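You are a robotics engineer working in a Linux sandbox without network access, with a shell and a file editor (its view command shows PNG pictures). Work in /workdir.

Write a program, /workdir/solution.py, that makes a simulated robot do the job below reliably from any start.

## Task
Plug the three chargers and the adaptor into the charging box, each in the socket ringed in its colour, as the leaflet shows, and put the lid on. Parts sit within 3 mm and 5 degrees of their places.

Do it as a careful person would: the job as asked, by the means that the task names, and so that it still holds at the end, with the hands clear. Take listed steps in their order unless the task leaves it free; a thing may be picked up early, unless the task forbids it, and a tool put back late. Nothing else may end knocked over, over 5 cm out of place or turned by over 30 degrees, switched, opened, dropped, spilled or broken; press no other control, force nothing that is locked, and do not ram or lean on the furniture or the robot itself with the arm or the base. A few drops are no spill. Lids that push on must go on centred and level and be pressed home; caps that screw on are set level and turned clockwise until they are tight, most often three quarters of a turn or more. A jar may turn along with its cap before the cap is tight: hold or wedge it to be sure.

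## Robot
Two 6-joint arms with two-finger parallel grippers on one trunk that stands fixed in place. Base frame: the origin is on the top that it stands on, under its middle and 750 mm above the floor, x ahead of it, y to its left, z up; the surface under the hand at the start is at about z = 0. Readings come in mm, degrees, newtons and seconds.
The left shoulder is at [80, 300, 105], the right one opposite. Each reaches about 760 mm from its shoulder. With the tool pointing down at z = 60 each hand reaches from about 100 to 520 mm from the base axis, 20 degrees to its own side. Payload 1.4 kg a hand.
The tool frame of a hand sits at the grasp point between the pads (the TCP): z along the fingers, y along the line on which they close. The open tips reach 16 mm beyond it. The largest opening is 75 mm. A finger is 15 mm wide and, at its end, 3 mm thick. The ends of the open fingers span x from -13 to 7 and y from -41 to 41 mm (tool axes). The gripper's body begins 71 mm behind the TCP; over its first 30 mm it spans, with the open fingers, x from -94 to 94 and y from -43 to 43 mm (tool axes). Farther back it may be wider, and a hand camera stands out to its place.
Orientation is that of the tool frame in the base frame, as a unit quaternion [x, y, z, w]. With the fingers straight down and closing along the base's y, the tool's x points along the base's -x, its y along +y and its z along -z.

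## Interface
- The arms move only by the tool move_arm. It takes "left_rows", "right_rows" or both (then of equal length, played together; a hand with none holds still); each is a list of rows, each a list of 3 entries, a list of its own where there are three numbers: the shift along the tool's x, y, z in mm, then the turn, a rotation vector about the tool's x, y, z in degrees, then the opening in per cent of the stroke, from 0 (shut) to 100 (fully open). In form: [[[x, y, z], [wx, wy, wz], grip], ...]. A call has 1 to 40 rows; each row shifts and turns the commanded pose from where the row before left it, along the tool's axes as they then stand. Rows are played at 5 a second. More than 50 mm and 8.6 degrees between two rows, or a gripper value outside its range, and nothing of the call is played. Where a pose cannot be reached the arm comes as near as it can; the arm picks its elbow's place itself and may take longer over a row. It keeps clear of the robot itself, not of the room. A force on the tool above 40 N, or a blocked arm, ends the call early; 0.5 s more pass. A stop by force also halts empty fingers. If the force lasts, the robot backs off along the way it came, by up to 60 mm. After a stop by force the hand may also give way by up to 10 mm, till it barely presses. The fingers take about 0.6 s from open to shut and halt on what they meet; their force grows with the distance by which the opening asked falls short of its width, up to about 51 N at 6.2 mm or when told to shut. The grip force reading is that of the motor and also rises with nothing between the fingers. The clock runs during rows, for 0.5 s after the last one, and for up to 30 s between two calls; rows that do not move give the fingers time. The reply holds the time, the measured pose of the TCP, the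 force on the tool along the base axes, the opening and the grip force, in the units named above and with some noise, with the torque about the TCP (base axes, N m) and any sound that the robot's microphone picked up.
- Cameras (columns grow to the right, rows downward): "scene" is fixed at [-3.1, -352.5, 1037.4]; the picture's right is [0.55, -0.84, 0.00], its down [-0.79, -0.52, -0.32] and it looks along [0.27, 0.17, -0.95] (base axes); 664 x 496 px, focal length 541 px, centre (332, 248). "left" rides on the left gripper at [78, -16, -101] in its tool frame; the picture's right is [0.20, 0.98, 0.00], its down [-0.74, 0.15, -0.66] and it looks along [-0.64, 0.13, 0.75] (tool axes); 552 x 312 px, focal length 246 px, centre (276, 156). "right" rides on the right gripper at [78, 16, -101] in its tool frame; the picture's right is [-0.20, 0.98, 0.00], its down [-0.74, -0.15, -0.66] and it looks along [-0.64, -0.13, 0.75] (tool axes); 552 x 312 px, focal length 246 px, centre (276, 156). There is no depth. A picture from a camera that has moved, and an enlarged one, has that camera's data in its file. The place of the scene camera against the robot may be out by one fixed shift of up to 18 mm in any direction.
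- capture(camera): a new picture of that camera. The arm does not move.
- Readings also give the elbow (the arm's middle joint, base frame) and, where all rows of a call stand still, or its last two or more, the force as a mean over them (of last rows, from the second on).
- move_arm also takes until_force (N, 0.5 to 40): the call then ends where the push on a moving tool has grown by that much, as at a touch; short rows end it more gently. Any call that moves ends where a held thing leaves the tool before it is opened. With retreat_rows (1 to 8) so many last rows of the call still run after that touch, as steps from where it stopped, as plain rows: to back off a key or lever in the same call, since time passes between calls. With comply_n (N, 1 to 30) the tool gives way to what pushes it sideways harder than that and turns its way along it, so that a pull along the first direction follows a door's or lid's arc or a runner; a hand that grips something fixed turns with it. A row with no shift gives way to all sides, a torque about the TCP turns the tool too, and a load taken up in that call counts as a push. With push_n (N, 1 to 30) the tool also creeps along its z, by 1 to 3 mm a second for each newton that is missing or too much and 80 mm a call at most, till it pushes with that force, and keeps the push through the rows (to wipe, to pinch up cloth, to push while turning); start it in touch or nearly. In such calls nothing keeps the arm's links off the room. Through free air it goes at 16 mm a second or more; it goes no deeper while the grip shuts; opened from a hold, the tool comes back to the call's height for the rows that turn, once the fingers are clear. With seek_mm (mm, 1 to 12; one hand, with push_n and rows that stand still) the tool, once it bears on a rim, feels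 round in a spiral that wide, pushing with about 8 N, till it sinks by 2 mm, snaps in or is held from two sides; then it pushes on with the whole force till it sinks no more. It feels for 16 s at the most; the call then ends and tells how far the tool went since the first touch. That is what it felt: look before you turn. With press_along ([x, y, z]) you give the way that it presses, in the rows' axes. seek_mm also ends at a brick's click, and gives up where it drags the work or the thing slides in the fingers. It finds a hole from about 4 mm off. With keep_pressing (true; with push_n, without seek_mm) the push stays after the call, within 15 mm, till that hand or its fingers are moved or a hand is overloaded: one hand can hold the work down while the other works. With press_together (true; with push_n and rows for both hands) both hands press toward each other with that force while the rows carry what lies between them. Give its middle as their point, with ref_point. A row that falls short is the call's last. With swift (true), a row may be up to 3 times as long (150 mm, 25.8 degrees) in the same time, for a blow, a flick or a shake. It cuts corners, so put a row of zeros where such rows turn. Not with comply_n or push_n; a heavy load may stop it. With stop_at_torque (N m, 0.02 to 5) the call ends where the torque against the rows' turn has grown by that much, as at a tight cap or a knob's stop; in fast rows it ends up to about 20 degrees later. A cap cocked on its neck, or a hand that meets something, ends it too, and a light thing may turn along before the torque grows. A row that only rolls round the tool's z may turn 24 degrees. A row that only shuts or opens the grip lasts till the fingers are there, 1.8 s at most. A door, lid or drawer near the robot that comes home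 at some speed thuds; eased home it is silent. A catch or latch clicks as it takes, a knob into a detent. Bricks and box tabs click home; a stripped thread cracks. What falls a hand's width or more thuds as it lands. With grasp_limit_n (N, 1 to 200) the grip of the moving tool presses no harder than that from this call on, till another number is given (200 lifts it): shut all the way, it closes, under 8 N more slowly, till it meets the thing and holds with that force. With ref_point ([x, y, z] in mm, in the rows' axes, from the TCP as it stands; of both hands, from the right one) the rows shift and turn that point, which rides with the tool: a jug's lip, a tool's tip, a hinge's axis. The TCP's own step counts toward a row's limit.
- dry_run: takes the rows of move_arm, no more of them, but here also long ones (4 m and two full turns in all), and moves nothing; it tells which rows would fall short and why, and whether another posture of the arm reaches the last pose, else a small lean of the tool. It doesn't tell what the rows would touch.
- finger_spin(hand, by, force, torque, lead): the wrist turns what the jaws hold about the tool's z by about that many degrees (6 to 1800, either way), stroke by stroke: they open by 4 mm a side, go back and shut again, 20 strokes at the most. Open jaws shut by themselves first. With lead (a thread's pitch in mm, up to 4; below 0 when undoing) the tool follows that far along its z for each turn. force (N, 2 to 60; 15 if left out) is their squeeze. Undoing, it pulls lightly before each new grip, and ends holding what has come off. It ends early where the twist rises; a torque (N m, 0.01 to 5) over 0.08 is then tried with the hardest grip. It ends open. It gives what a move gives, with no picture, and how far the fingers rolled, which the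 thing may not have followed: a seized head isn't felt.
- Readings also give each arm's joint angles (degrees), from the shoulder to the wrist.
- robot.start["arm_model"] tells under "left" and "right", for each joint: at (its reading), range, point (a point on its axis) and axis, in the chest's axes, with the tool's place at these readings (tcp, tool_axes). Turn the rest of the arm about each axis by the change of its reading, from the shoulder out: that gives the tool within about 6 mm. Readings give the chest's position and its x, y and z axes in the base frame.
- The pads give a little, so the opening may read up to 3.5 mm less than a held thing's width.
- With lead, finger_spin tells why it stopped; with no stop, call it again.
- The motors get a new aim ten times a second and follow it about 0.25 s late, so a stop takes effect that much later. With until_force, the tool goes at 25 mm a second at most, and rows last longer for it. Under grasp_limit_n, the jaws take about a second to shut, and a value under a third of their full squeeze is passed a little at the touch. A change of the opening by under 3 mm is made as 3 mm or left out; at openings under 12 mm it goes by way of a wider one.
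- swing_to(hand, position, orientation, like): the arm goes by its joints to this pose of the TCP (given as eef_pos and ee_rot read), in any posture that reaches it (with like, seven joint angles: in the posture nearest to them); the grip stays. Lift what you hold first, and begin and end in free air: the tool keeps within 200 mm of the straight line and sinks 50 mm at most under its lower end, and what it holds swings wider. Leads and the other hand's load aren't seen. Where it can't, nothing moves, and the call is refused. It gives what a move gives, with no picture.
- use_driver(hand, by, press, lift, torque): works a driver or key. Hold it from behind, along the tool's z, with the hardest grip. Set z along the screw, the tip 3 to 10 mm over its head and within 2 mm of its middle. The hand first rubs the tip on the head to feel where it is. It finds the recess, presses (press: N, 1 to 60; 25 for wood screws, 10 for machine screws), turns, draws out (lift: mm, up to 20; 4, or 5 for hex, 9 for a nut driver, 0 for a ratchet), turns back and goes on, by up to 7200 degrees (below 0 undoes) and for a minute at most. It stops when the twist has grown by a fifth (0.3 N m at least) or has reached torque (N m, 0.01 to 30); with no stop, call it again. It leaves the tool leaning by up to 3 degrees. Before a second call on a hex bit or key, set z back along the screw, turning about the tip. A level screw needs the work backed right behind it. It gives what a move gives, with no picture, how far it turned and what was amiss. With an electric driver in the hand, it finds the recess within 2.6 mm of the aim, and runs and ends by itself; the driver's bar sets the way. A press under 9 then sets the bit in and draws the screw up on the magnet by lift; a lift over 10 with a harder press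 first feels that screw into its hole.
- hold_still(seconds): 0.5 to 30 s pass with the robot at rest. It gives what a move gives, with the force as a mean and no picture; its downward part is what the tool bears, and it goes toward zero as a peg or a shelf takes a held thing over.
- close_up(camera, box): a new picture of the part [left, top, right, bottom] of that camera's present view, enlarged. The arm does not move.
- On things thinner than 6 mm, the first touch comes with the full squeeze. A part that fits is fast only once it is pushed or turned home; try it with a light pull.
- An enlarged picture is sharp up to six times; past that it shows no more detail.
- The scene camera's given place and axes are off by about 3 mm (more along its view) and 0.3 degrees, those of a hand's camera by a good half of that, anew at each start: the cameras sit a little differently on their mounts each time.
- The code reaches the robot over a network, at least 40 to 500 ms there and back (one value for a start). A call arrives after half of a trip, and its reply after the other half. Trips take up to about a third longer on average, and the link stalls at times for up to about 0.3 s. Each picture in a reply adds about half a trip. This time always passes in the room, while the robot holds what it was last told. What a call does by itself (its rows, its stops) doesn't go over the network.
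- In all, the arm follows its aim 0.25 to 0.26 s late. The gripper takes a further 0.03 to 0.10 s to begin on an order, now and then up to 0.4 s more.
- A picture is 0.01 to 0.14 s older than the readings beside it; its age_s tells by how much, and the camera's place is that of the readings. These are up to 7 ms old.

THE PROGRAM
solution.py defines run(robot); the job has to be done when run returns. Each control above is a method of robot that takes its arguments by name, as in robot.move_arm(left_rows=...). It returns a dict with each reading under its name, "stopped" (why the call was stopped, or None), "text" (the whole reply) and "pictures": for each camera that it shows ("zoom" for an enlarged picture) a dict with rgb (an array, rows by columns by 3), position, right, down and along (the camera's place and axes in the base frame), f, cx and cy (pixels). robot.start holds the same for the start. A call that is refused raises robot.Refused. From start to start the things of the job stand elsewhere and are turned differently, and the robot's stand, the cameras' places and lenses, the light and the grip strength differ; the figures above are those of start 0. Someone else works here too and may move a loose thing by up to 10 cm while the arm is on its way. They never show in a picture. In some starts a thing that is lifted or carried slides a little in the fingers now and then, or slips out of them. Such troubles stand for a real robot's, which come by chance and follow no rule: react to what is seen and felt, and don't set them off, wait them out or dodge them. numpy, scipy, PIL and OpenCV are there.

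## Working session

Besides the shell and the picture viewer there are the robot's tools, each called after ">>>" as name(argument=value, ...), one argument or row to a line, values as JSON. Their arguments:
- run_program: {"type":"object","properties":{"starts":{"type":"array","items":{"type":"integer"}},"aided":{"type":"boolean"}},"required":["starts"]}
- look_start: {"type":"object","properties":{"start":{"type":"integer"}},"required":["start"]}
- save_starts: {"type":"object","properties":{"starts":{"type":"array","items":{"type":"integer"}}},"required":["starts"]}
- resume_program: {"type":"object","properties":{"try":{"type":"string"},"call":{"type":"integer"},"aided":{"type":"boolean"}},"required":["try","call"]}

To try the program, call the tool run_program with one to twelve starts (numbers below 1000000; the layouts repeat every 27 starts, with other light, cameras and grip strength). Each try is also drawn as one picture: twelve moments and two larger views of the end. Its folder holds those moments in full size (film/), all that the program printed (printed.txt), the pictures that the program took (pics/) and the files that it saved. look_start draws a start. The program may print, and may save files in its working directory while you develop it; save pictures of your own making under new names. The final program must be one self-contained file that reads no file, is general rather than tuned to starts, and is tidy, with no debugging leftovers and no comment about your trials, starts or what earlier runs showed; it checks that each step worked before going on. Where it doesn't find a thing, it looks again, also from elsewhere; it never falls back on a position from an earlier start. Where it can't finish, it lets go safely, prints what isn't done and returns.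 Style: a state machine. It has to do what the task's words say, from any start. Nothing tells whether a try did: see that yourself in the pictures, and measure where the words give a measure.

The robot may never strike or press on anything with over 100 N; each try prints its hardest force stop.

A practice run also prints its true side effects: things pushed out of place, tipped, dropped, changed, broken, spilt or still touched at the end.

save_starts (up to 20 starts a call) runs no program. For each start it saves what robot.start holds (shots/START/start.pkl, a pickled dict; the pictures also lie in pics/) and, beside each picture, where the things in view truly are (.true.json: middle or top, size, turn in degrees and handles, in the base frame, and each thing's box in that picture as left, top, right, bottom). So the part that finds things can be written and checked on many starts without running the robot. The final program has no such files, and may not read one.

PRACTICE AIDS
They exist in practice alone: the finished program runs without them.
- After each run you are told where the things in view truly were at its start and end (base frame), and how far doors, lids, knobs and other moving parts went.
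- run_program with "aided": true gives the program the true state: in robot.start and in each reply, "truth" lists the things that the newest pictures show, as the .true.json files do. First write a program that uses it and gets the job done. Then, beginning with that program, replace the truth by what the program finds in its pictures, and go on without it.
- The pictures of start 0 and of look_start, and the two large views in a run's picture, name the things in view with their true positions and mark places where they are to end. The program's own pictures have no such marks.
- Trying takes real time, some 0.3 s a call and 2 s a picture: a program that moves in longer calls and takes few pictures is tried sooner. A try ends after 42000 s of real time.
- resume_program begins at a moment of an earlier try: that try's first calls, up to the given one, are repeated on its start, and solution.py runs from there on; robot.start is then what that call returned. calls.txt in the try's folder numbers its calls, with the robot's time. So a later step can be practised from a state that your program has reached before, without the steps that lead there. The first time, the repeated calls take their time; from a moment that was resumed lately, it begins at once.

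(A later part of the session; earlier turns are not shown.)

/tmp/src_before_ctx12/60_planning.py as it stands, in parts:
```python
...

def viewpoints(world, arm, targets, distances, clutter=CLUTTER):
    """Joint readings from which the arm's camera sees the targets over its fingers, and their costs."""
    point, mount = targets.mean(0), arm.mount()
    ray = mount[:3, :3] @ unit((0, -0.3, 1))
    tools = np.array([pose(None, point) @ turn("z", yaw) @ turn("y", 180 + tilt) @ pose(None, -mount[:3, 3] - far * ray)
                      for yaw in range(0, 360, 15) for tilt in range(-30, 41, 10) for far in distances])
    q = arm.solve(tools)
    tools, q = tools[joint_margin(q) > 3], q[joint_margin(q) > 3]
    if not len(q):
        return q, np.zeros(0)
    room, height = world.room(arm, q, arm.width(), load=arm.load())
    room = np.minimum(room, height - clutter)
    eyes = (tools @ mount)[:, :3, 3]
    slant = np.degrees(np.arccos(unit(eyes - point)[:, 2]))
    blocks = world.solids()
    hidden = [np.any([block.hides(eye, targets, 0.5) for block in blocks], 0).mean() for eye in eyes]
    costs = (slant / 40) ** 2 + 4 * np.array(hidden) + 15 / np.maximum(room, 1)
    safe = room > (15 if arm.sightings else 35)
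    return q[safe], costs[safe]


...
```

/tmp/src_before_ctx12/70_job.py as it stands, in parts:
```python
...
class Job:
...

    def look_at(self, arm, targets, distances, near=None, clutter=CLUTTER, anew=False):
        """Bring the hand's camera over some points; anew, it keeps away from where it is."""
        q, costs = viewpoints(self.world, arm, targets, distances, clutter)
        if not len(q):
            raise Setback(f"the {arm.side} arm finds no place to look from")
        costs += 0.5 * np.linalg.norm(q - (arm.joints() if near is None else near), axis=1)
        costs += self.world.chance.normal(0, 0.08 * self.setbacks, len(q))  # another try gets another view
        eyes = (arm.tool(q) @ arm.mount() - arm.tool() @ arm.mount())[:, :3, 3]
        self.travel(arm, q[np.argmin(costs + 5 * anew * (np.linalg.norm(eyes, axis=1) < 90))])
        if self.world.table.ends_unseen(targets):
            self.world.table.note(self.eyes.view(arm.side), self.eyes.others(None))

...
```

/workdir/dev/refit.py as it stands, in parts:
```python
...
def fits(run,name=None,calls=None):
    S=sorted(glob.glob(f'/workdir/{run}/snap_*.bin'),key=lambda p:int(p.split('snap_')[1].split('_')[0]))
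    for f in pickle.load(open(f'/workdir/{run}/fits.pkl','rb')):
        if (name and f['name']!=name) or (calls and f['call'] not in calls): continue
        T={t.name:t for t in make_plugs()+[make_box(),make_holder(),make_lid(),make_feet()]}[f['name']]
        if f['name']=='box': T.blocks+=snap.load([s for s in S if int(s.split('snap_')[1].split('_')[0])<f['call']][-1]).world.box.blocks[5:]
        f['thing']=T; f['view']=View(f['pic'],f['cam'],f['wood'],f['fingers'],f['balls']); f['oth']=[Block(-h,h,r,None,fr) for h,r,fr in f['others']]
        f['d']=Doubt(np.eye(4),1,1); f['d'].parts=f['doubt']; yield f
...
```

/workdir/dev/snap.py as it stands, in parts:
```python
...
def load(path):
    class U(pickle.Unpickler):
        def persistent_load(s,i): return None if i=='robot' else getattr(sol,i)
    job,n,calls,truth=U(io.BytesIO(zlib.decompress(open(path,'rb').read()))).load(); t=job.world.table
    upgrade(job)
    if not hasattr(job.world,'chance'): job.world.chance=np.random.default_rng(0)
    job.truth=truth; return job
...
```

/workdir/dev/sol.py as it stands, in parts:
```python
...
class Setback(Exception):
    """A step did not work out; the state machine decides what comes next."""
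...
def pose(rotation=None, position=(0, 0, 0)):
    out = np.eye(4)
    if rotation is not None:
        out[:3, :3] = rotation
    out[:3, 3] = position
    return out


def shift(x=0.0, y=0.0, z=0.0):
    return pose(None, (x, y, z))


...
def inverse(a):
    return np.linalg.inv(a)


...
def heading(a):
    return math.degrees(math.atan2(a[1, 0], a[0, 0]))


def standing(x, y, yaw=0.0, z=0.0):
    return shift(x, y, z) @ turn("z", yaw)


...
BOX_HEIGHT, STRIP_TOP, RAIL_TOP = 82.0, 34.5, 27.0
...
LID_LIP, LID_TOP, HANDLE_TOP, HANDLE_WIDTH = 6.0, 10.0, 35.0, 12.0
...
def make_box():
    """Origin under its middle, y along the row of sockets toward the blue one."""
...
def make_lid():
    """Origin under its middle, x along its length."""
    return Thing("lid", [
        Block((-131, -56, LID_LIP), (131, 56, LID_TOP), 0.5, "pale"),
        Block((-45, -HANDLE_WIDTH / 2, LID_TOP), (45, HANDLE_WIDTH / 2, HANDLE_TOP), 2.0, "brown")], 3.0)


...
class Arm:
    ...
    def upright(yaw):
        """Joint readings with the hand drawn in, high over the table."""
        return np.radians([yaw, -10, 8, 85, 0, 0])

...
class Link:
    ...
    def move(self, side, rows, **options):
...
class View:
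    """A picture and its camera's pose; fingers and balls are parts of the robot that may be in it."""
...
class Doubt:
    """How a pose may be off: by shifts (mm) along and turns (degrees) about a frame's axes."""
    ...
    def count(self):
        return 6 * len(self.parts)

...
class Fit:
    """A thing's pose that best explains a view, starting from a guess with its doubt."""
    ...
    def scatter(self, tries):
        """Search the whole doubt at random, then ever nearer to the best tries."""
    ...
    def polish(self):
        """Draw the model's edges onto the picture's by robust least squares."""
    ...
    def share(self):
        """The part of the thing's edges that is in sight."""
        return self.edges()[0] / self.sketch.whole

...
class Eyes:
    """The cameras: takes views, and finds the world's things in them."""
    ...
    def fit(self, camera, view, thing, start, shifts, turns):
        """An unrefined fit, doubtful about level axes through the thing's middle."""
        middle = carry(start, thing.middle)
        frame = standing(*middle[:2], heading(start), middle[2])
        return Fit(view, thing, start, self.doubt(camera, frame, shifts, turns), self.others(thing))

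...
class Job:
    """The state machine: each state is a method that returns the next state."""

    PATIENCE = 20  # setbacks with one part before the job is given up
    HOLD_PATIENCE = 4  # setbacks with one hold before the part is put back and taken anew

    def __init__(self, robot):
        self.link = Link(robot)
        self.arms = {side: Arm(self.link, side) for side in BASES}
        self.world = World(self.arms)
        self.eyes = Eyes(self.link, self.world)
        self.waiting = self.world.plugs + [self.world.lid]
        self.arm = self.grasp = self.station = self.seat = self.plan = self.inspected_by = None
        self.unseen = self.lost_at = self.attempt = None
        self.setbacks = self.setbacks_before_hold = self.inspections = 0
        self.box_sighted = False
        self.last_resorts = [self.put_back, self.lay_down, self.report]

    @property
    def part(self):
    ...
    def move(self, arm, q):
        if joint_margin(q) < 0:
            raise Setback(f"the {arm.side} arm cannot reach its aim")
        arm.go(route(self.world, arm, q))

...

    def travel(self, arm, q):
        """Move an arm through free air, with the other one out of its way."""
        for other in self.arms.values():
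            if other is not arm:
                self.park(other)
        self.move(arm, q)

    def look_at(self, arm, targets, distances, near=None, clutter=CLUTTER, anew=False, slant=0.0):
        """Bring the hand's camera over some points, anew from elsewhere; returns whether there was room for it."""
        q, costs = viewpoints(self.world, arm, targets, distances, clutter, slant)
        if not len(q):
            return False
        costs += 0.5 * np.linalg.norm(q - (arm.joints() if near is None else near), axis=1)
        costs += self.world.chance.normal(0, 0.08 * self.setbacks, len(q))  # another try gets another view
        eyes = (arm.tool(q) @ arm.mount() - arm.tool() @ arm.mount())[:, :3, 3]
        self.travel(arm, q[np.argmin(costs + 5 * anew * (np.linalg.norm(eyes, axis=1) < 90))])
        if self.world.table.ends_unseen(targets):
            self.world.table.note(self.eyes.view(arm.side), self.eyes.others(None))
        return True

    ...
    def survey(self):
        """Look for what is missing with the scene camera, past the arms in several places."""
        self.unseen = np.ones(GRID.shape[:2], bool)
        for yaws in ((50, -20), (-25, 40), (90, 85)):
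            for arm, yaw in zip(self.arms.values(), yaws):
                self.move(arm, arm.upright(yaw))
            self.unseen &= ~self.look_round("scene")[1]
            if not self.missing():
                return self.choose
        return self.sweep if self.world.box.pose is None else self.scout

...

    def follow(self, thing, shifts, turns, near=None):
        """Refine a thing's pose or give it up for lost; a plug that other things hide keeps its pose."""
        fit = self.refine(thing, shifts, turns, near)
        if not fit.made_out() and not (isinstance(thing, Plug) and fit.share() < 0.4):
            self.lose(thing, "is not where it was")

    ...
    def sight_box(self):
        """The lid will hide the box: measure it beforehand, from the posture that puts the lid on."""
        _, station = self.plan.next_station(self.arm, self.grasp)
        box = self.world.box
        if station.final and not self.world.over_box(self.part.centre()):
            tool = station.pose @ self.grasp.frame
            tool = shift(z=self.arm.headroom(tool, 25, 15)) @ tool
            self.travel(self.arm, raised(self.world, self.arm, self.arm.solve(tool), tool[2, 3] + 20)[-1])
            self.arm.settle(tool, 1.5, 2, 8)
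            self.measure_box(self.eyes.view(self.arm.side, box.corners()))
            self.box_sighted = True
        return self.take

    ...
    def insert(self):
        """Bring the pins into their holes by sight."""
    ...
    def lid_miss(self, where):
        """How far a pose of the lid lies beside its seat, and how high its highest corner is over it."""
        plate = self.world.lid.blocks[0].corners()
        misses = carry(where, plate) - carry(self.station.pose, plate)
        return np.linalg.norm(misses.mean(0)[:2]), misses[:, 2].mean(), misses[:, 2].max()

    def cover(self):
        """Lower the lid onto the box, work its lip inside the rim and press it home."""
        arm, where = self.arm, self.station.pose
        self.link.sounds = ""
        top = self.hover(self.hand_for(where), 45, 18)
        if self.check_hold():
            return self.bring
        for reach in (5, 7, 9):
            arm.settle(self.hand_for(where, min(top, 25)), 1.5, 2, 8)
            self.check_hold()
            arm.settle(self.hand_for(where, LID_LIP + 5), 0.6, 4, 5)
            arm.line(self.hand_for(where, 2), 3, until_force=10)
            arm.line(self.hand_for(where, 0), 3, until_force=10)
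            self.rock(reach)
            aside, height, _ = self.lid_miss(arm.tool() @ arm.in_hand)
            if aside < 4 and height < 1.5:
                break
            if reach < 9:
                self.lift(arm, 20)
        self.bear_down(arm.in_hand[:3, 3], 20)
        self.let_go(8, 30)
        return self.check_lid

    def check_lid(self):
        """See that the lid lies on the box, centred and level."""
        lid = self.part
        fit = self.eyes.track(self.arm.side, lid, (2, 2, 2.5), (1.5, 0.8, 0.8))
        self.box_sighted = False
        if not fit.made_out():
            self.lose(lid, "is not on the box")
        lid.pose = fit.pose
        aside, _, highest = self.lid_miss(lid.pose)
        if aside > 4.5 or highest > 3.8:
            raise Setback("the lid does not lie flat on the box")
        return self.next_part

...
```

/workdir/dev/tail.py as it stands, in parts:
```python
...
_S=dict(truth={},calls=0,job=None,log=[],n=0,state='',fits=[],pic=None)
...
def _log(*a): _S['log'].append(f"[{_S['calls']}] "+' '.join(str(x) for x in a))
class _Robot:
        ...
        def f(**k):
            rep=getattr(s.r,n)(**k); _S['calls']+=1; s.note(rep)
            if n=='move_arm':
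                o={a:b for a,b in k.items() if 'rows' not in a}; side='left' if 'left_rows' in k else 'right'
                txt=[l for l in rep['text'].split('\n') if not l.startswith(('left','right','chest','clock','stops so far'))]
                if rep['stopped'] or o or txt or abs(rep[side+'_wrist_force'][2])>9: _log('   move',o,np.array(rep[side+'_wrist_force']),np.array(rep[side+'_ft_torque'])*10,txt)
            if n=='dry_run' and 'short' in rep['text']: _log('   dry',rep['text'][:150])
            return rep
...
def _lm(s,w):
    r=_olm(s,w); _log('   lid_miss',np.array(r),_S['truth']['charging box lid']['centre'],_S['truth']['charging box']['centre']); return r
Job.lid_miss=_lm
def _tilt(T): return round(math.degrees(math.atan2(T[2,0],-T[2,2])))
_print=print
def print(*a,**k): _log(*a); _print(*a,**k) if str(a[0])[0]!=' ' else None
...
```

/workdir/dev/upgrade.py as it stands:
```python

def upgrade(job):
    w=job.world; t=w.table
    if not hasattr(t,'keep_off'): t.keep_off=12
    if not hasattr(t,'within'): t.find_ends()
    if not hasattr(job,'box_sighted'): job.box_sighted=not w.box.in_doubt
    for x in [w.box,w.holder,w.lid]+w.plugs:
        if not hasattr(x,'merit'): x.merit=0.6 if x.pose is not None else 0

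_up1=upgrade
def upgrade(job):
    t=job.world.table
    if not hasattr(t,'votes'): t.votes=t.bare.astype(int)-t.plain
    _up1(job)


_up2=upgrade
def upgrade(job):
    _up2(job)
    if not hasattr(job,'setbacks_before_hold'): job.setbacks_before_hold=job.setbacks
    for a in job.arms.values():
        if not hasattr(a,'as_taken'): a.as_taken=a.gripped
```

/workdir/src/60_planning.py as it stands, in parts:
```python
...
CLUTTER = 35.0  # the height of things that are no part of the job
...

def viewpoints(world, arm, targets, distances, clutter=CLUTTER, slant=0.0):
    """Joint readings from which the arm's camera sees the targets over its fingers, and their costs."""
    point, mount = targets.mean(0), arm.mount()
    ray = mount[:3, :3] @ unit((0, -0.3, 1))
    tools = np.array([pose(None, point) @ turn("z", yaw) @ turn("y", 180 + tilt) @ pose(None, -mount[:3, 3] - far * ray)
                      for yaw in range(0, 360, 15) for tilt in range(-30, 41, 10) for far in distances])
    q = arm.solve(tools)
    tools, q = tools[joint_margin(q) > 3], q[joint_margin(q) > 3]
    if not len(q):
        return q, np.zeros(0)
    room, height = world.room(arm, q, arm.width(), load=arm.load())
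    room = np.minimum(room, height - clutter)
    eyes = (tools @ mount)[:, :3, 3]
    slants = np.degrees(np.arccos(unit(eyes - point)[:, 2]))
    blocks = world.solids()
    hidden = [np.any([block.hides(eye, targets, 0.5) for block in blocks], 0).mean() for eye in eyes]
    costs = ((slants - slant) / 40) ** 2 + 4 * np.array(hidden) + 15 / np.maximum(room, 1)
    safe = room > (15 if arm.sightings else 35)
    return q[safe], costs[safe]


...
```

View /workdir/view/m_rim.jpg

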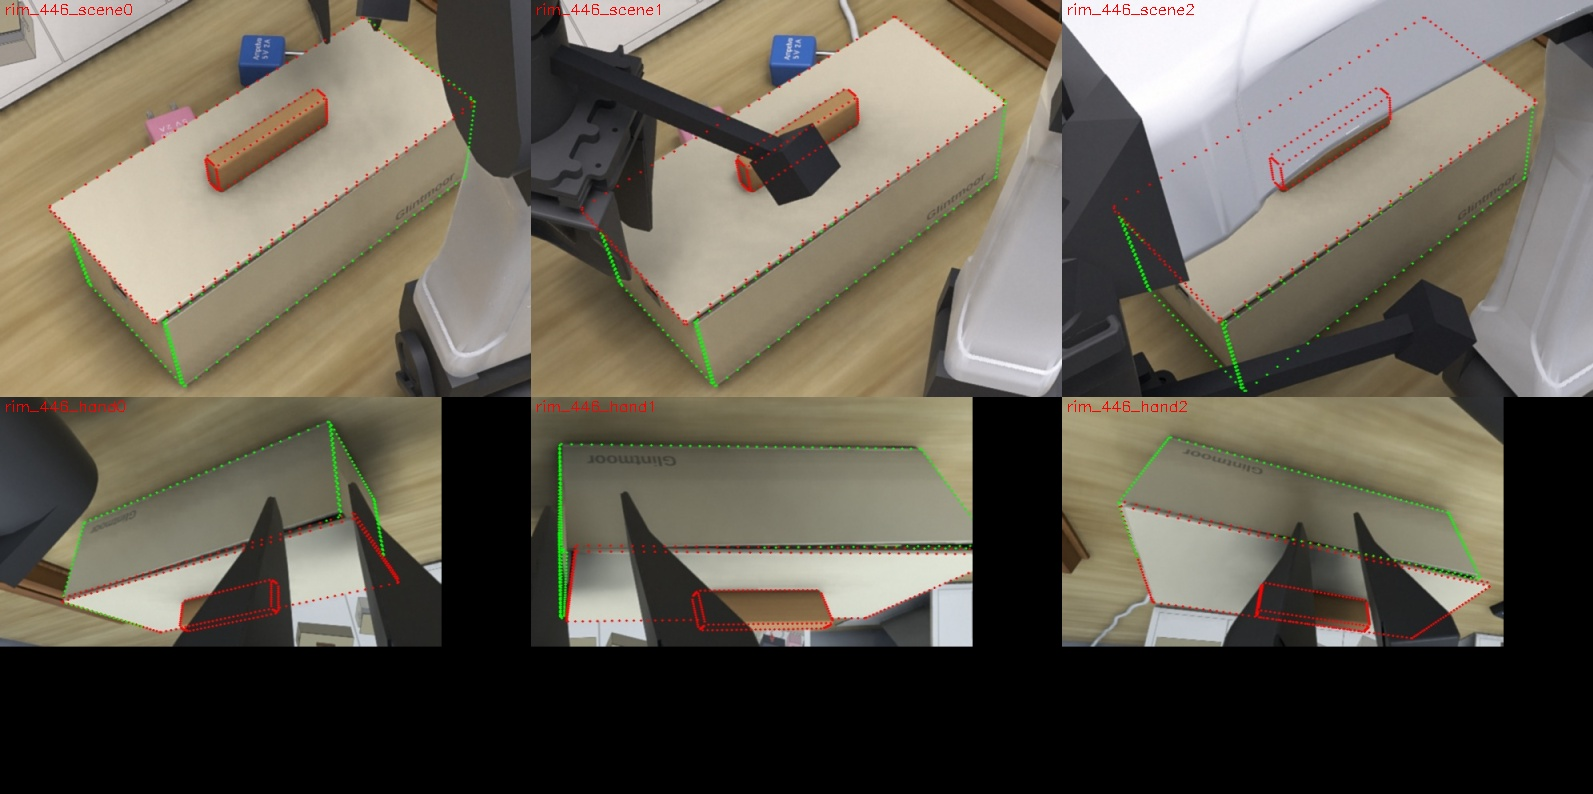

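```bash
cd /workdir && cat dev/snap.py; sed -n 1,110p src/60_planning.py
```

```text
import sys,pickle,zlib,io; sys.path.insert(0,'/workdir/dev')
import sol; from sol import *
np.set_printoptions(precision=1,suppress=True,linewidth=170)
exec(open('/workdir/dev/upgrade.py').read())
def load(path):
    class U(pickle.Unpickler):
        def persistent_load(s,i): return None if i=='robot' else getattr(sol,i)
    job,n,calls,truth=U(io.BytesIO(zlib.decompress(open(path,'rb').read()))).load(); t=job.world.table
    upgrade(job)
    if not hasattr(job.world,'chance'): job.world.chance=np.random.default_rng(0)
    job.truth=truth; return job
def tilt(T): return round(math.degrees(math.atan2(T[2,0],-T[2,2])))
def chain(job,p=None):
    w=job.world; p=p or job.part; keep=p.pose; out=''
    r=Regrasps(w,p,True,0,False)
    for k in range(5):
        c,arm,g=r.first_grasp()
        if not np.isfinite(c): out+=' NONE'; break
        c2,stn=r.next_station(arm,g); c0=grasp_costs(w,arm,p,[Station('table',p.pose)],[g])[0,0]; c1=grasp_costs(w,arm,p,[stn],[g])[0,0]
        out+=f"\n ({c:.1f}) {arm.side[0].upper()} w{g.width} {tilt(p.pose@g.frame)}[{c0:.1f}] > {stn.kind} {stn.pose[:2,3].round()} yaw {heading(stn.pose):.0f} {tilt(stn.pose@g.frame)}[{c1:.1f}] q{np.degrees(arm.solve(stn.pose@g.frame)).round()}"; p.pose=stn.pose
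        if stn.final: break
    p.pose=keep; return out
if __name__=='__main__':
    for f in sys.argv[1:]: print(f,chain(load(f)))
# ---------------------------------------------------------------- free space

# The arms' feet and shoulders, and the scene camera's pole.
FIXTURES = make_feet().blocks + [Post(pose(None, base), 48, 140) for base in BASES.values()] + [
    Post(np.eye(4), 51, 55), Post(np.eye(4), 35, 105), Block((-300, -24, 0), (20, 24, 900))]
CLUTTER = 35.0  # the height of things that are no part of the job


class World:
    """What is known of the table, and how much room an arm has over it."""

    def __init__(self, arms):
        self.arms = arms
        self.box, self.holder, self.lid = make_box(), make_holder(), make_lid()
        self.plugs = make_plugs()
        self.table = TableMap()
        self.chance = np.random.default_rng(0)
        self.shunned = []  # arms, poses of their tools that have not worked, and what these cost from now on

    def things(self, without=()):
        return [thing for thing in [self.box, self.holder, self.lid] + self.plugs
                if thing.pose is not None and thing not in without
                and all(thing is not arm.held for arm in self.arms.values())]

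    def solids(self, without=()):
        blocks = [block for thing in self.things(without) for block in thing.solids()]
        if self.box.pose is not None:
            cord = self.box.pose @ standing(55, -108, -30)
            blocks += [Block((0, -12, 0), (length, 12, height), frame=cord) for length, height in ((45, 20), (300, 6))]
        return blocks + FIXTURES

    def over_box(self, point):
        return self.box.pose is not None and bool((np.abs(carry(inverse(self.box.pose), point)[:2]) < (50, 125)).all())

    def floors(self, plug, point):
        """The heights at which a plug may lie near a point: once it has been lost, also on top of things."""
        heights = {0.0}
        for thing in self.things(self.plugs) if plug.last_pose is not None else ():
            for block in thing.blocks:
                top = block.corners()[:, 2].max()
                if min(top, *block.half[:2]) > 8 and block.at(thing.pose).distance(np.r_[point[:2], top]) < 22:
                    heights.add(top)
        return heights

    def astray(self, thing, place):
        """How far a place lies from the box, the holder and where a thing was last."""
        poses = [where for where in (self.box.pose, self.holder.pose, thing.last_pose) if where is not None]
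        return min((np.linalg.norm(where[:2, 3] - place) for where in poses), default=0.0)

    def in_holder(self, thing):
        return isinstance(thing, Plug) and thing.face() == "bottom" and not self.over_box(thing.centre())

    def seats(self, thing):
        """The poses in which a plug or the lid may end."""
        if thing is self.lid:
            return [self.box.pose @ standing(0, 0, yaw, BOX_HEIGHT - LID_LIP) for yaw in (90, -90)]
        yaws = (90, -90) if thing.symmetric else (90,)
        return [self.box.pose @ standing(0, SOCKETS[thing.name], yaw, STRIP_TOP) for yaw in yaws]

    def socket_under(self, thing):
        """The seat of a plug whose pins already stand in their holes, or None."""
        for seat in self.seats(thing) if isinstance(thing, Plug) else ():
            step = offset(seat, thing.pose)
            if np.linalg.norm(step[:2]) < 5 and step[2] < PIN_LENGTH - 3 and gap(seat, thing.pose)[1] < 10:
                return seat
        return None

    def plugged_in(self, plug, seat):
        """From now on the plug is part of the box."""
        self.box.blocks.append(plug.blocks[0].at(seat))
        self.plugs.remove(plug)

    def distance(self, points, radii, solids):
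        """Room (n) that rows of balls (n, m, 3) have from the solids, the leaflet and the walls."""
        room = (self.table.room(points) - radii).min(1)
        low, high = (points - radii[:, None]).min(1), (points + radii[:, None]).max(1)
        for block in solids:
            corners = block.corners()
            near = ((low < corners.max(0) + 40) & (high > corners.min(0) - 40)).all(1)
            if near.any():
                room[near] = np.minimum(room[near], (block.distance(points[near]) - radii).min(1))
        return np.minimum(room, 40.0)

    def room_for(self, thing, where, without=()):
        """Room that a thing would have in a pose."""
        points = carry(where, thing.surface())[None]
        return self.distance(points, np.zeros(points.shape[1]), self.solids([thing, *without]))[0]

    def room(self, arm, q, opening, without=(), load=None):
        """Room from the things and height over the table at each of the joint readings q."""
        points, radii = arm.balls(q, opening)
        points, radii = points[:, :-SHOULDER_BALLS], radii[:-SHOULDER_BALLS]
        room = leave_to_go(arm.side, np.atleast_2d(q))
        if load is not None:
            points = np.concatenate([points, carry(arm.tool(np.atleast_2d(q)), load)], 1)
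            radii = np.r_[radii, np.zeros(len(load))]
        for other in self.arms.values():
            if other is not arm:
                centres, sizes = other.balls(other.home, STROKE)
                for centre, size in zip(centres[0, sizes > 20], sizes[sizes > 20]):
                    apart = np.linalg.norm(points[:, radii > 15] - centre, axis=-1)
                    room = np.minimum(room, (apart - radii[radii > 15] - size - 25).min(1))
        room = np.minimum(room, self.distance(points, radii, self.solids(without)))
        return room, (points[..., 2] - radii).min(1)


def raised(world, arm, q, height):
    """Joint readings that lift the tool straight up; it leans and drifts only where it must."""
    ways = np.array(sorted(itertools.product((0, 4, 9, 15), (0, -8, 8), np.arange(-6, 12, 1.5)), key=np.linalg.norm))
    path = [q]
```

```bash
cd /workdir && cat > dev/rimfit2.py <<'EOF'
import sys,glob,pickle; sys.path.insert(0,'/workdir/dev')
from snap import *
for d in sorted(glob.glob('runs/076_*')):
    V,lid0,box0,T=pickle.load(open(d+'/rim.pkl','rb'))
    F=[f for f in pickle.load(open(d+'/fits.pkl','rb')) if f['name']=='box' and not len(f['fingers'])]
    true=np.array(T['charging box lid']['centre'])-T['charging box']['centre']-(0,0,53)
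    print(d,len(F),true,T['charging box']['centre'])
EOF
python3 dev/rimfit2.py; head -30 runs/076_start446/log.txt | cut -c1-200; ls runs/076_start446 runs/076_start446/pics | head -60
```

```text
runs/076_start110 2 [  0. -10.   0.] [220.0, -320.0, 41.0]
runs/076_start214 2 [-10.   1.   0.] [220.0, 30.0, 41.0]
runs/076_start230 2 [-8.  0.  0.] [270.0, -320.0, 41.0]
runs/076_start240 2 [  0. -10.   0.] [270.0, 80.0, 41.0]
runs/076_start421 2 [-1. -9.  0.] [220.0, -320.0, 41.0]
runs/076_start431 2 [0. 9. 0.] [270.0, -420.0, 41.0]
runs/076_start437 2 [0. 0. 0.] [270.0, 80.0, 41.0]
runs/076_start446 2 [0. 5. 3.] [270.0, -320.0, 41.0]
[0] == begin  t=0 real=0
[1]   fit feet m0.43 sh0.44 st0.88 li0.00 moved [ 0.3 10.2  5.8] [ 0.4 -0.   0.3] err 
[3]   fit box m0.62 sh0.55 st0.86 li0.91 moved [-2.7 -1.8  1.9] [-0.6 -0.2 -0.5] err [-0.7 -1.8  1.9]
[3]   fit box m0.26 sh0.58 st0.75 li0.22 moved [-2.7 -1.5  2. ] [-0.5 -0.2 -0.4] err [-0.7 18.5  2. ]
[4]   fit lid m0.83 sh1.00 st0.91 li0.94 moved [ 3.  -0.4 -1.9] [-0.2 -0.3 -1.9] err [ 2.  -1.4 -1.9]
[5]   fit holder m0.59 sh0.61 st0.82 li0.88 moved [10.4  0.3 -1.2] [-0.1 -0.3  0.7] err [-0.6 -6.7 -1.2]
[6]   identify grey m0.51 sh0.58 st0.93 li0.83 ha0.03 pin0/0.00 moved [-1.2  1.8 -0.1] [ 2.4  6.6 -1. ] err [ 13.2 -13.1  -1.4]
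[7]   identify grey m-0.04 sh1.00 st0.41 li0.97 ha0.22 pin48/0.05 moved [ 4.7  0.7 -3.6] [ -7.4 -12.3   1.8] err [-76.  419.7 -11.8]
[8]   identify grey m-0.18 sh0.80 st0.45 li0.98 ha0.67 pin12/0.00 moved [-0.1  0.5 -0.9] [ 0.  -0.2 -0. ] err [-267.4  137.8  -23.4]
[9]   identify grey m-0.24 sh0.84 st0.41 li0.98 ha0.70 pin20/0.00 moved [ 0.5  0.2 -0.4] [-0. -0.  1.] err [-266.7  246.    -2.2]
[10]   identify grey m-0.14 sh0.73 st0.34 li0.98 ha0.70 pin0/0.00 moved [ 0.3  0.1 -0.1] [0.  0.2 0.1] err [-269.2 -149.1    0.3]
[11]   identify grey m-0.13 sh0.73 st0.33 li0.98 ha0.68 pin0/0.00 moved [ 0.5 -0.2 -0.1] [-0.  -0.2  0.7] err [-268.1   44.5    4.6]
[12]   identify pink m0.44 sh0.46 st0.78 li0.98 ha0.14 pin22/0.48 moved [-4.1  1.9  0.6] [ 0.3 -0.2  0.3] err [ 9.8 -7.6 -8.9]
[13]   identify black m-0.25 sh0.99 st0.33 li0.99 ha0.52 pin48/0.06 moved [-0.  -0.7  0.6] [-13.2   0.1   0. ] err [-80.1 218.6   2.8]
[14]   identify black m0.52 sh0.56 st0.94 li0.79 ha0.12 pin2/0.87 moved [-0.6  0.7  0.3] [-0.3  0.3  0.2] err [-0.9 -3.  -0.7]
[15]   identify black m-0.06 sh0.77 st0.40 li0.94 ha0.47 pin8/0.00 moved [-2.1  2.4  2.4] [-1.7  4.6 -3.5] err [   4.1 -232.5    9.6]
[16]   identify black m0.17 sh0.82 st0.60 li0.87 ha0.27 pin18/0.22 moved [-4.3 -1.5  6.9] [-0.8 -0.1  1.5] err [199.4 566.3   3.4]
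[17]   identify black m-0.21 sh0.84 st0.43 li0.95 ha0.66 pin20/0.00 moved [-0.4  0.4 -1.2] [-0.  -0.1  1. ] err [-256.4  -67.5   -3.6]
[18]   identify black m-0.05 sh0.87 st0.54 li0.87 ha0.12 pin26/0.00 moved [-2.1 -2.5  1.5] [16.5 -6.2  1.5] err [208.9 476.4  14.5]
[19]   identify blue m-0.21 sh0.99 st0.33 li0.46 ha0.15 pin47/0.23 moved [ 0.4  0.1 -1.3] [-0.   0.   0.3] err [-153.8  478.3   -6.2]
[20]   identify blue m0.27 sh0.27 st0.97 li0.90 ha0.04 pin0/0.00 moved [ 1.  -0.2 -0.5] [-0.1 -0.1  2.7] err [-0.2 -2.8  2.8]
[21]   identify blue m0.11 sh0.43 st0.53 li0.52 ha0.12 pin0/0.00 moved [-0.3 -0.2  0.6] [ 0. -0. -1.] err [-125.4  181.    15.2]
[22]   identify blue m-0.22 sh0.88 st0.38 li0.25 ha0.11 pin29/0.28 moved [-0.1  0.6  0.2] [-0.1 -0.1  0.3] err [-46.3 546.5   5.5]
[23]   identify blue m-0.15 sh0.94 st0.43 li0.17 ha0.11 pin39/0.43 moved [0.1 0.4 0.3] [-0.2  0.   0.1] err [-236.3 -264.8   -8.4]
[24]   identify blue m-0.23 sh0.61 st0.36 li0.17 ha0.11 pin48/0.49 moved [ 4.2  3.3 -0.6] [-2.1 -2.5  1. ] err [-250.6  -32.1   -5. ]
[24] == survey  t=0 real=63
[25]    move {} [1.  0.8 0.6] [0.2 0.2 0.2] ['head pan, tilt: [-42.4, 55.6]']
[26]    move {} [2.3 0.5 1.5] [-0.1 -0.1  0. ] ['head pan, tilt: [-42.4, 55.6]']
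[28]   identify blue m0.62 sh0.73 st0.88 li0.89 ha0.05 pin26/0.82 moved [ 1.7 -0.8 -2.3] [-1.4 -3.3  0.3] err [ 6.4 -6.7 -5.4]
[28] == choose  t=29 real=69
runs/076_start446:
calls.txt
f001_fit_feet.jpg
f003_fit_box.jpg
f004_fit_lid.jpg
f005_fit_holder.jpg
f006_identify_grey.jpg
f007_identify_grey.jpg
f008_identify_grey.jpg
f009_identify_grey.jpg
f010_identify_grey.jpg
f011_identify_grey.jpg
f012_identify_pink.jpg
f013_identify_black.jpg
f014_identify_black.jpg
f015_identify_black.jpg
f016_identify_black.jpg
f017_identify_black.jpg
f018_identify_black.jpg
f019_identify_blue.jpg
f020_identify_blue.jpg
f021_identify_blue.jpg
f022_identify_blue.jpg
f023_identify_blue.jpg
f024_identify_blue.jpg
f028_identify_blue.jpg
f030_fit_box.jpg
f032_fit_box.jpg
f034_fit_box.jpg
f036_fit_box.jpg
f038_fit_box.jpg
f040_fit_box.jpg
f043_fit_lid.jpg
f048_fit_box.jpg
f051_fit_lid.jpg
f054_fit_lid.jpg
f058_held_lid.jpg
f072_fit_lid.jpg
f075_fit_lid.jpg
f080_fit_box.jpg
f083_fit_lid.jpg
f086_fit_lid.jpg
f089_held_lid.jpg
f092_held_lid.jpg
f094_held_lid.jpg
f100_held_lid.jpg
f107_held_lid.jpg
f120_fit_lid.jpg
film
film.png
fits.pkl
log.txt
pics
printed.txt
rim.pkl
snap_000_begin.bin
snap_024_survey.bin
snap_028_choose.bin
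snap_028_inspect.bin
snap_043_choose.bin
```

```bash
cd /workdir && cat > dev/rimfit2.py <<'EOF'
import sys,glob,pickle; sys.path.insert(0,'/workdir/dev')
from snap import *
for d in sorted(glob.glob('runs/076_*')):
    V,lid0,box0,T=pickle.load(open(d+'/rim.pkl','rb'))
    F=[f for f in pickle.load(open(d+'/fits.pkl','rb')) if f['name']=='box' and not len(f['fingers'])]
    true=np.array(T['charging box lid']['centre'])-T['charging box']['centre']-(0,0,53)
    fits=[]
    for f in F:
        v=View(f['pic'],f['cam'],f['wood'],f['fingers'],f['balls']); box=make_box()
        fr=standing(*box0[:2,3],heading(box0))
        fits.append(Fit(v,box,box0,Doubt(fr,(3,3,7),0.6)).scatter(2000).polish())
    bf=max(fits,key=lambda f:f.merit)
    out=f'{d[14:]} true{true} box m{bf.merit:.2f} {(bf.pose-box0)[:3,3]}'
    for tag,cam,pic,P,wood,fing,balls,tool in V:
        if cam!='scene': continue
        view=View(pic,P,wood,fing,balls); lid=make_lid()
        seat=bf.pose@standing(0,0,90,BOX_HEIGHT-LID_LIP)
        lf=Fit(view,lid,seat,Doubt(seat,(6,6,1.5),(0.7,0.7,0.7))).scatter(3000).polish()
        rel=box0[:3,:3]@(inverse(bf.pose)@lf.pose)[:3,3]-(0,0,76)
        out+=f' |{lf.merit:.2f} sh{lf.share():.2f} {rel-true}'
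    print(out)
EOF
python3 dev/rimfit2.py
```

```text
110 true[  0. -10.   0.] box m0.71 [ 3.8 -5.1 -4.9] |0.70 sh1.00 [-1.2  1.4  0.7] |0.67 sh0.99 [-1.1  1.2  0.5] |0.32 sh0.13 [0.6 5.8 0.2]
214 true[-10.   1.   0.] box m0.74 [-0.1  2.1  0.9] |0.78 sh1.00 [ 0.7 -0.3 -1.6] |0.78 sh1.00 [ 0.7 -0.3 -1.5] |0.64 sh0.60 [ 0.7 -0.3 -1.5]
230 true[-8.  0.  0.] box m0.67 [-8.5 13.8 11.3] |0.70 sh1.00 [ 1.4 -1.2 -0.8] |0.66 sh0.91 [ 1.3 -1.  -0.6] |0.37 sh0.20 [ 4.3 -3.3  0. ]
240 true[  0. -10.   0.] box m0.79 [-0.5  0.4  0.9] |0.79 sh1.00 [ 0.6  0.4 -0.9] |0.77 sh1.00 [ 0.6  0.4 -0.9] |0.66 sh0.66 [ 1.8  0.8 -2.2]
421 true[-1. -9.  0.] box m0.68 [-3.5 13.3 14.1] |0.70 sh0.95 [ 1.5 -0.9 -0.8] |0.60 sh0.74 [ 1.6 -0.4 -0.3] |0.55 sh0.29 [0.6 0.  0.5]
431 true[0. 9. 0.] box m0.70 [-1.8  0.7  3.4] |0.58 sh0.57 [ 0.1  0.4 -0.8] |0.76 sh0.98 [ 0.7  0.3 -1.3] |0.72 sh1.00 [ 0.8  0.3 -1.5]
437 true[0. 0. 0.] box m0.78 [ 1.6  1.6 -0.4] |0.77 sh1.00 [ 0.3 -0.  -1.1] |0.75 sh0.92 [ 0.1 -0.1 -0.9] |0.77 sh1.00 [ 0.3 -0.  -1. ]
446 true[0. 5. 3.] box m0.62 [-2.8  2.8  1.1] |0.72 sh0.89 [ 1.  -1.1 -2.1] |0.57 sh0.57 [ 1.8 -1.7 -3.3] |0.35 sh0.19 [ 2.2 -4.6 -2.9]
```

```bash
cd /workdir && cat dev/ed.py
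python3 - <<'EOF'
import re
def sub(f,a,b):
    s=open(f).read(); assert s.count(a)==1,(a,s.count(a)); open(f,'w').write(s.replace(a,b))
P='src/60_planning.py'; J='src/70_job.py'
sub(P,"clutter=CLUTTER, slant=0.0):","clutter=CLUTTER):")
sub(P,"    slants = np.degrees","    slant = np.degrees")
sub(P,"((slants - slant) / 40) ** 2","(slant / 40) ** 2")
sub(J,"anew=False, slant=0.0):","anew=False):")
sub(J,"distances, clutter, slant)","distances, clutter)")
sub(J,'''        self.box_sighted = False
        self.last_resorts''','''        self.box_sighted = False
        self.open_box = None  # the box's pose in the scene camera before the lid hid it
        self.sight_error = np.zeros(2)  # of the box's place as the hand sights it for the lid
        self.last_resorts''')
sub(J,'''    def travel(self, arm, q):''','''    def stand_aside(self, yaws):
        for arm, yaw in zip(self.arms.values(), yaws):
            self.move(arm, arm.upright(yaw))

    def travel(self, arm, q):''')
sub(J,'''        for yaws in ((50, -20), (-25, 40), (90, 85)):
            for arm, yaw in zip(self.arms.values(), yaws):
                self.move(arm, arm.upright(yaw))
''','''        for yaws in self.ASIDE:
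            self.stand_aside(yaws)
''')
sub(J,'''is put back and taken anew
''','''is put back and taken anew
    ASIDE = ((50, -20), (-25, 40), (90, 85))  # yaws of the arms: what one pair hides of the scene, another shows
''')
sub(J,'''    def follow(self, thing, shifts, turns, near=None):''','''    def overlook(self, thing, where, shifts, turns):
        """The pose of the box or the lid in the scene camera, or None if it shows badly wherever the arms stand."""
        fits, corners = [], thing.corners(where)
        for yaws in self.ASIDE:
            self.stand_aside(yaws)
            view = self.eyes.view("scene", np.vstack([corners + 15, corners - 15]))
            fits.append(Fit(view, thing, where, Doubt(where, shifts, turns)).scatter(3000).polish())
            if fits[-1].merit > Eyes.SURE + 0.1:
                break
        best = max(fits, key=lambda fit: fit.merit)
        return best.pose if best.merit > Eyes.LIKELY else None

    def follow(self, thing, shifts, turns, near=None):''')
sub(J,'''        """The lid will hide the box: measure it beforehand, from the posture that puts the lid on."""''',
'''        """The lid will hide the box: measure it beforehand, from above and from the posture that puts the lid on."""''')
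sub(J,'''            tool = station.pose @ self.grasp.frame
            tool = shift(z=self.arm.headroom''','''            self.open_box = self.overlook(box, box.pose, (5, 5, 7), 0.6)
            tool = station.pose @ self.grasp.frame
            tool = shift(z=self.arm.headroom''')
sub(J,'''            self.box_sighted = True
''','''            box.pose, self.box_sighted = shift(*-self.sight_error) @ box.pose, True
''')
sub(J,'''        """How far a pose of the lid lies beside its seat, and how high its highest corner is over it."""''',
'''        """How a pose of the lid lies beside its seat, and how high its middle and its highest corner are over it."""''')
sub(J,"return np.linalg.norm(misses.mean(0)[:2]), misses","return misses.mean(0)[:2], misses")
sub(J,"if aside < 4 and height < 1.5:","if np.linalg.norm(aside) < 4 and height < 1.5:")
sub(J,'''        """See that the lid lies on the box, centred and level."""''','''        """See that the lid lies level, and that the scene camera has it centred on where it had the open box."""''')
sub(J,'''        if aside > 4.5 or highest > 3.8:
            raise Setback("the lid does not lie flat on the box")
''','''        if self.open_box is not None:
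            seat = self.open_box @ self.seat
            if (seen := self.overlook(lid, seat, (6, 6, 0.5), 0.6)) is not None:
                self.sight_error += (seen - seat)[:2, 3] - aside
                aside = (seen - seat)[:2, 3]
        if np.linalg.norm(aside) > 4 or highest > 3.8:
            raise Setback("the lid does not lie centred and flat on the box")
''')
EOF
grep -n "def shift" -A4 src/10_geometry.py; cat dev/upgrade.py
python3 - <<'EOF'
s=open('/workdir/dev/tail.py').read()
s=s.replace("_log('   lid_miss',np.array(r),","_log('   lid_miss',np.r_[r[0],r[1],r[2]],")
s=s.replace("def _tilt(T)","""_oov=Job.overlook
def _ov(s,thing,where,*a):
    r=_oov(s,thing,where,*a); T=_S['truth']
    if r is None: _log('   OVERLOOK',thing.name,'none')
    elif thing.name=='lid' and T:
        true=np.array(T['charging box lid']['centre'])-T['charging box']['centre']-(0,0,53); _log('   OVERLOOK lid seen',(r-where)[:3,3],'true',true,'err',(r-where)[:3,3]-true)
    else: _log('   OVERLOOK',thing.name,(r-where)[:3,3])
    return r
Job.overlook=_ov
def _tilt(T)""")
open('/workdir/dev/tail.py','w').write(s)
EOF
cat > dev/lidtest2.py <<'EOF'

# ---- dev: only the lid, with a deliberate error in the hand's sighting of the box
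_L=dict(off=None)
_ch=Job.choose
def _ch2(s):
    if len(s.waiting)>1: s.waiting=[s.world.lid]
    return _ch(s)
_ch2.__name__='choose'; Job.choose=_ch2
_mb=Job.measure_box
def _mb2(s,v):
    b=s.world.box
    if _L['off'] is None: _L['off']=[(0,4.5),(0,-4.5),(4.5,0),(-4.5,0),(0,7),(0,-7),(7,0),(-7,0)][int(abs(b.first_pose[0,3])*1000)%8]; _log('OFFSET',_L['off'])
    _mb(s,v); b.pose=shift(*_L['off'])@b.pose
Job.measure_box=_mb2
EOF
./build.sh dev/tail.py dev/lidtest2.py && awk 'length>120' dev/sol.py
```

```text
def sub(path,a,b,n=1):
    path='/workdir/src/'+path if '/' not in path else path
    s=open(path).read(); assert s.count(a)>=1,(path,a); open(path,'w').write(s.replace(a,b,n))
def between(path,a,b,new):
    path='/workdir/src/'+path if '/' not in path else path
    s=open(path).read(); i=s.index(a); j=s.index(b,i+1); open(path,'w').write(s[:i]+new+s[j:])
41:def shift(x=0.0, y=0.0, z=0.0):
42-    return pose(None, (x, y, z))
43-
44-
45-def spin(axis, radians):

def upgrade(job):
    w=job.world; t=w.table
    if not hasattr(t,'keep_off'): t.keep_off=12
    if not hasattr(t,'within'): t.find_ends()
    if not hasattr(job,'box_sighted'): job.box_sighted=not w.box.in_doubt
    for x in [w.box,w.holder,w.lid]+w.plugs:
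        if not hasattr(x,'merit'): x.merit=0.6 if x.pose is not None else 0

_up1=upgrade
def upgrade(job):
    t=job.world.table
    if not hasattr(t,'votes'): t.votes=t.bare.astype(int)-t.plain
    _up1(job)


_up2=upgrade
def upgrade(job):
    _up2(job)
    if not hasattr(job,'setbacks_before_hold'): job.setbacks_before_hold=job.setbacks
    for a in job.arms.values():
        if not hasattr(a,'as_taken'): a.as_taken=a.gripped
```

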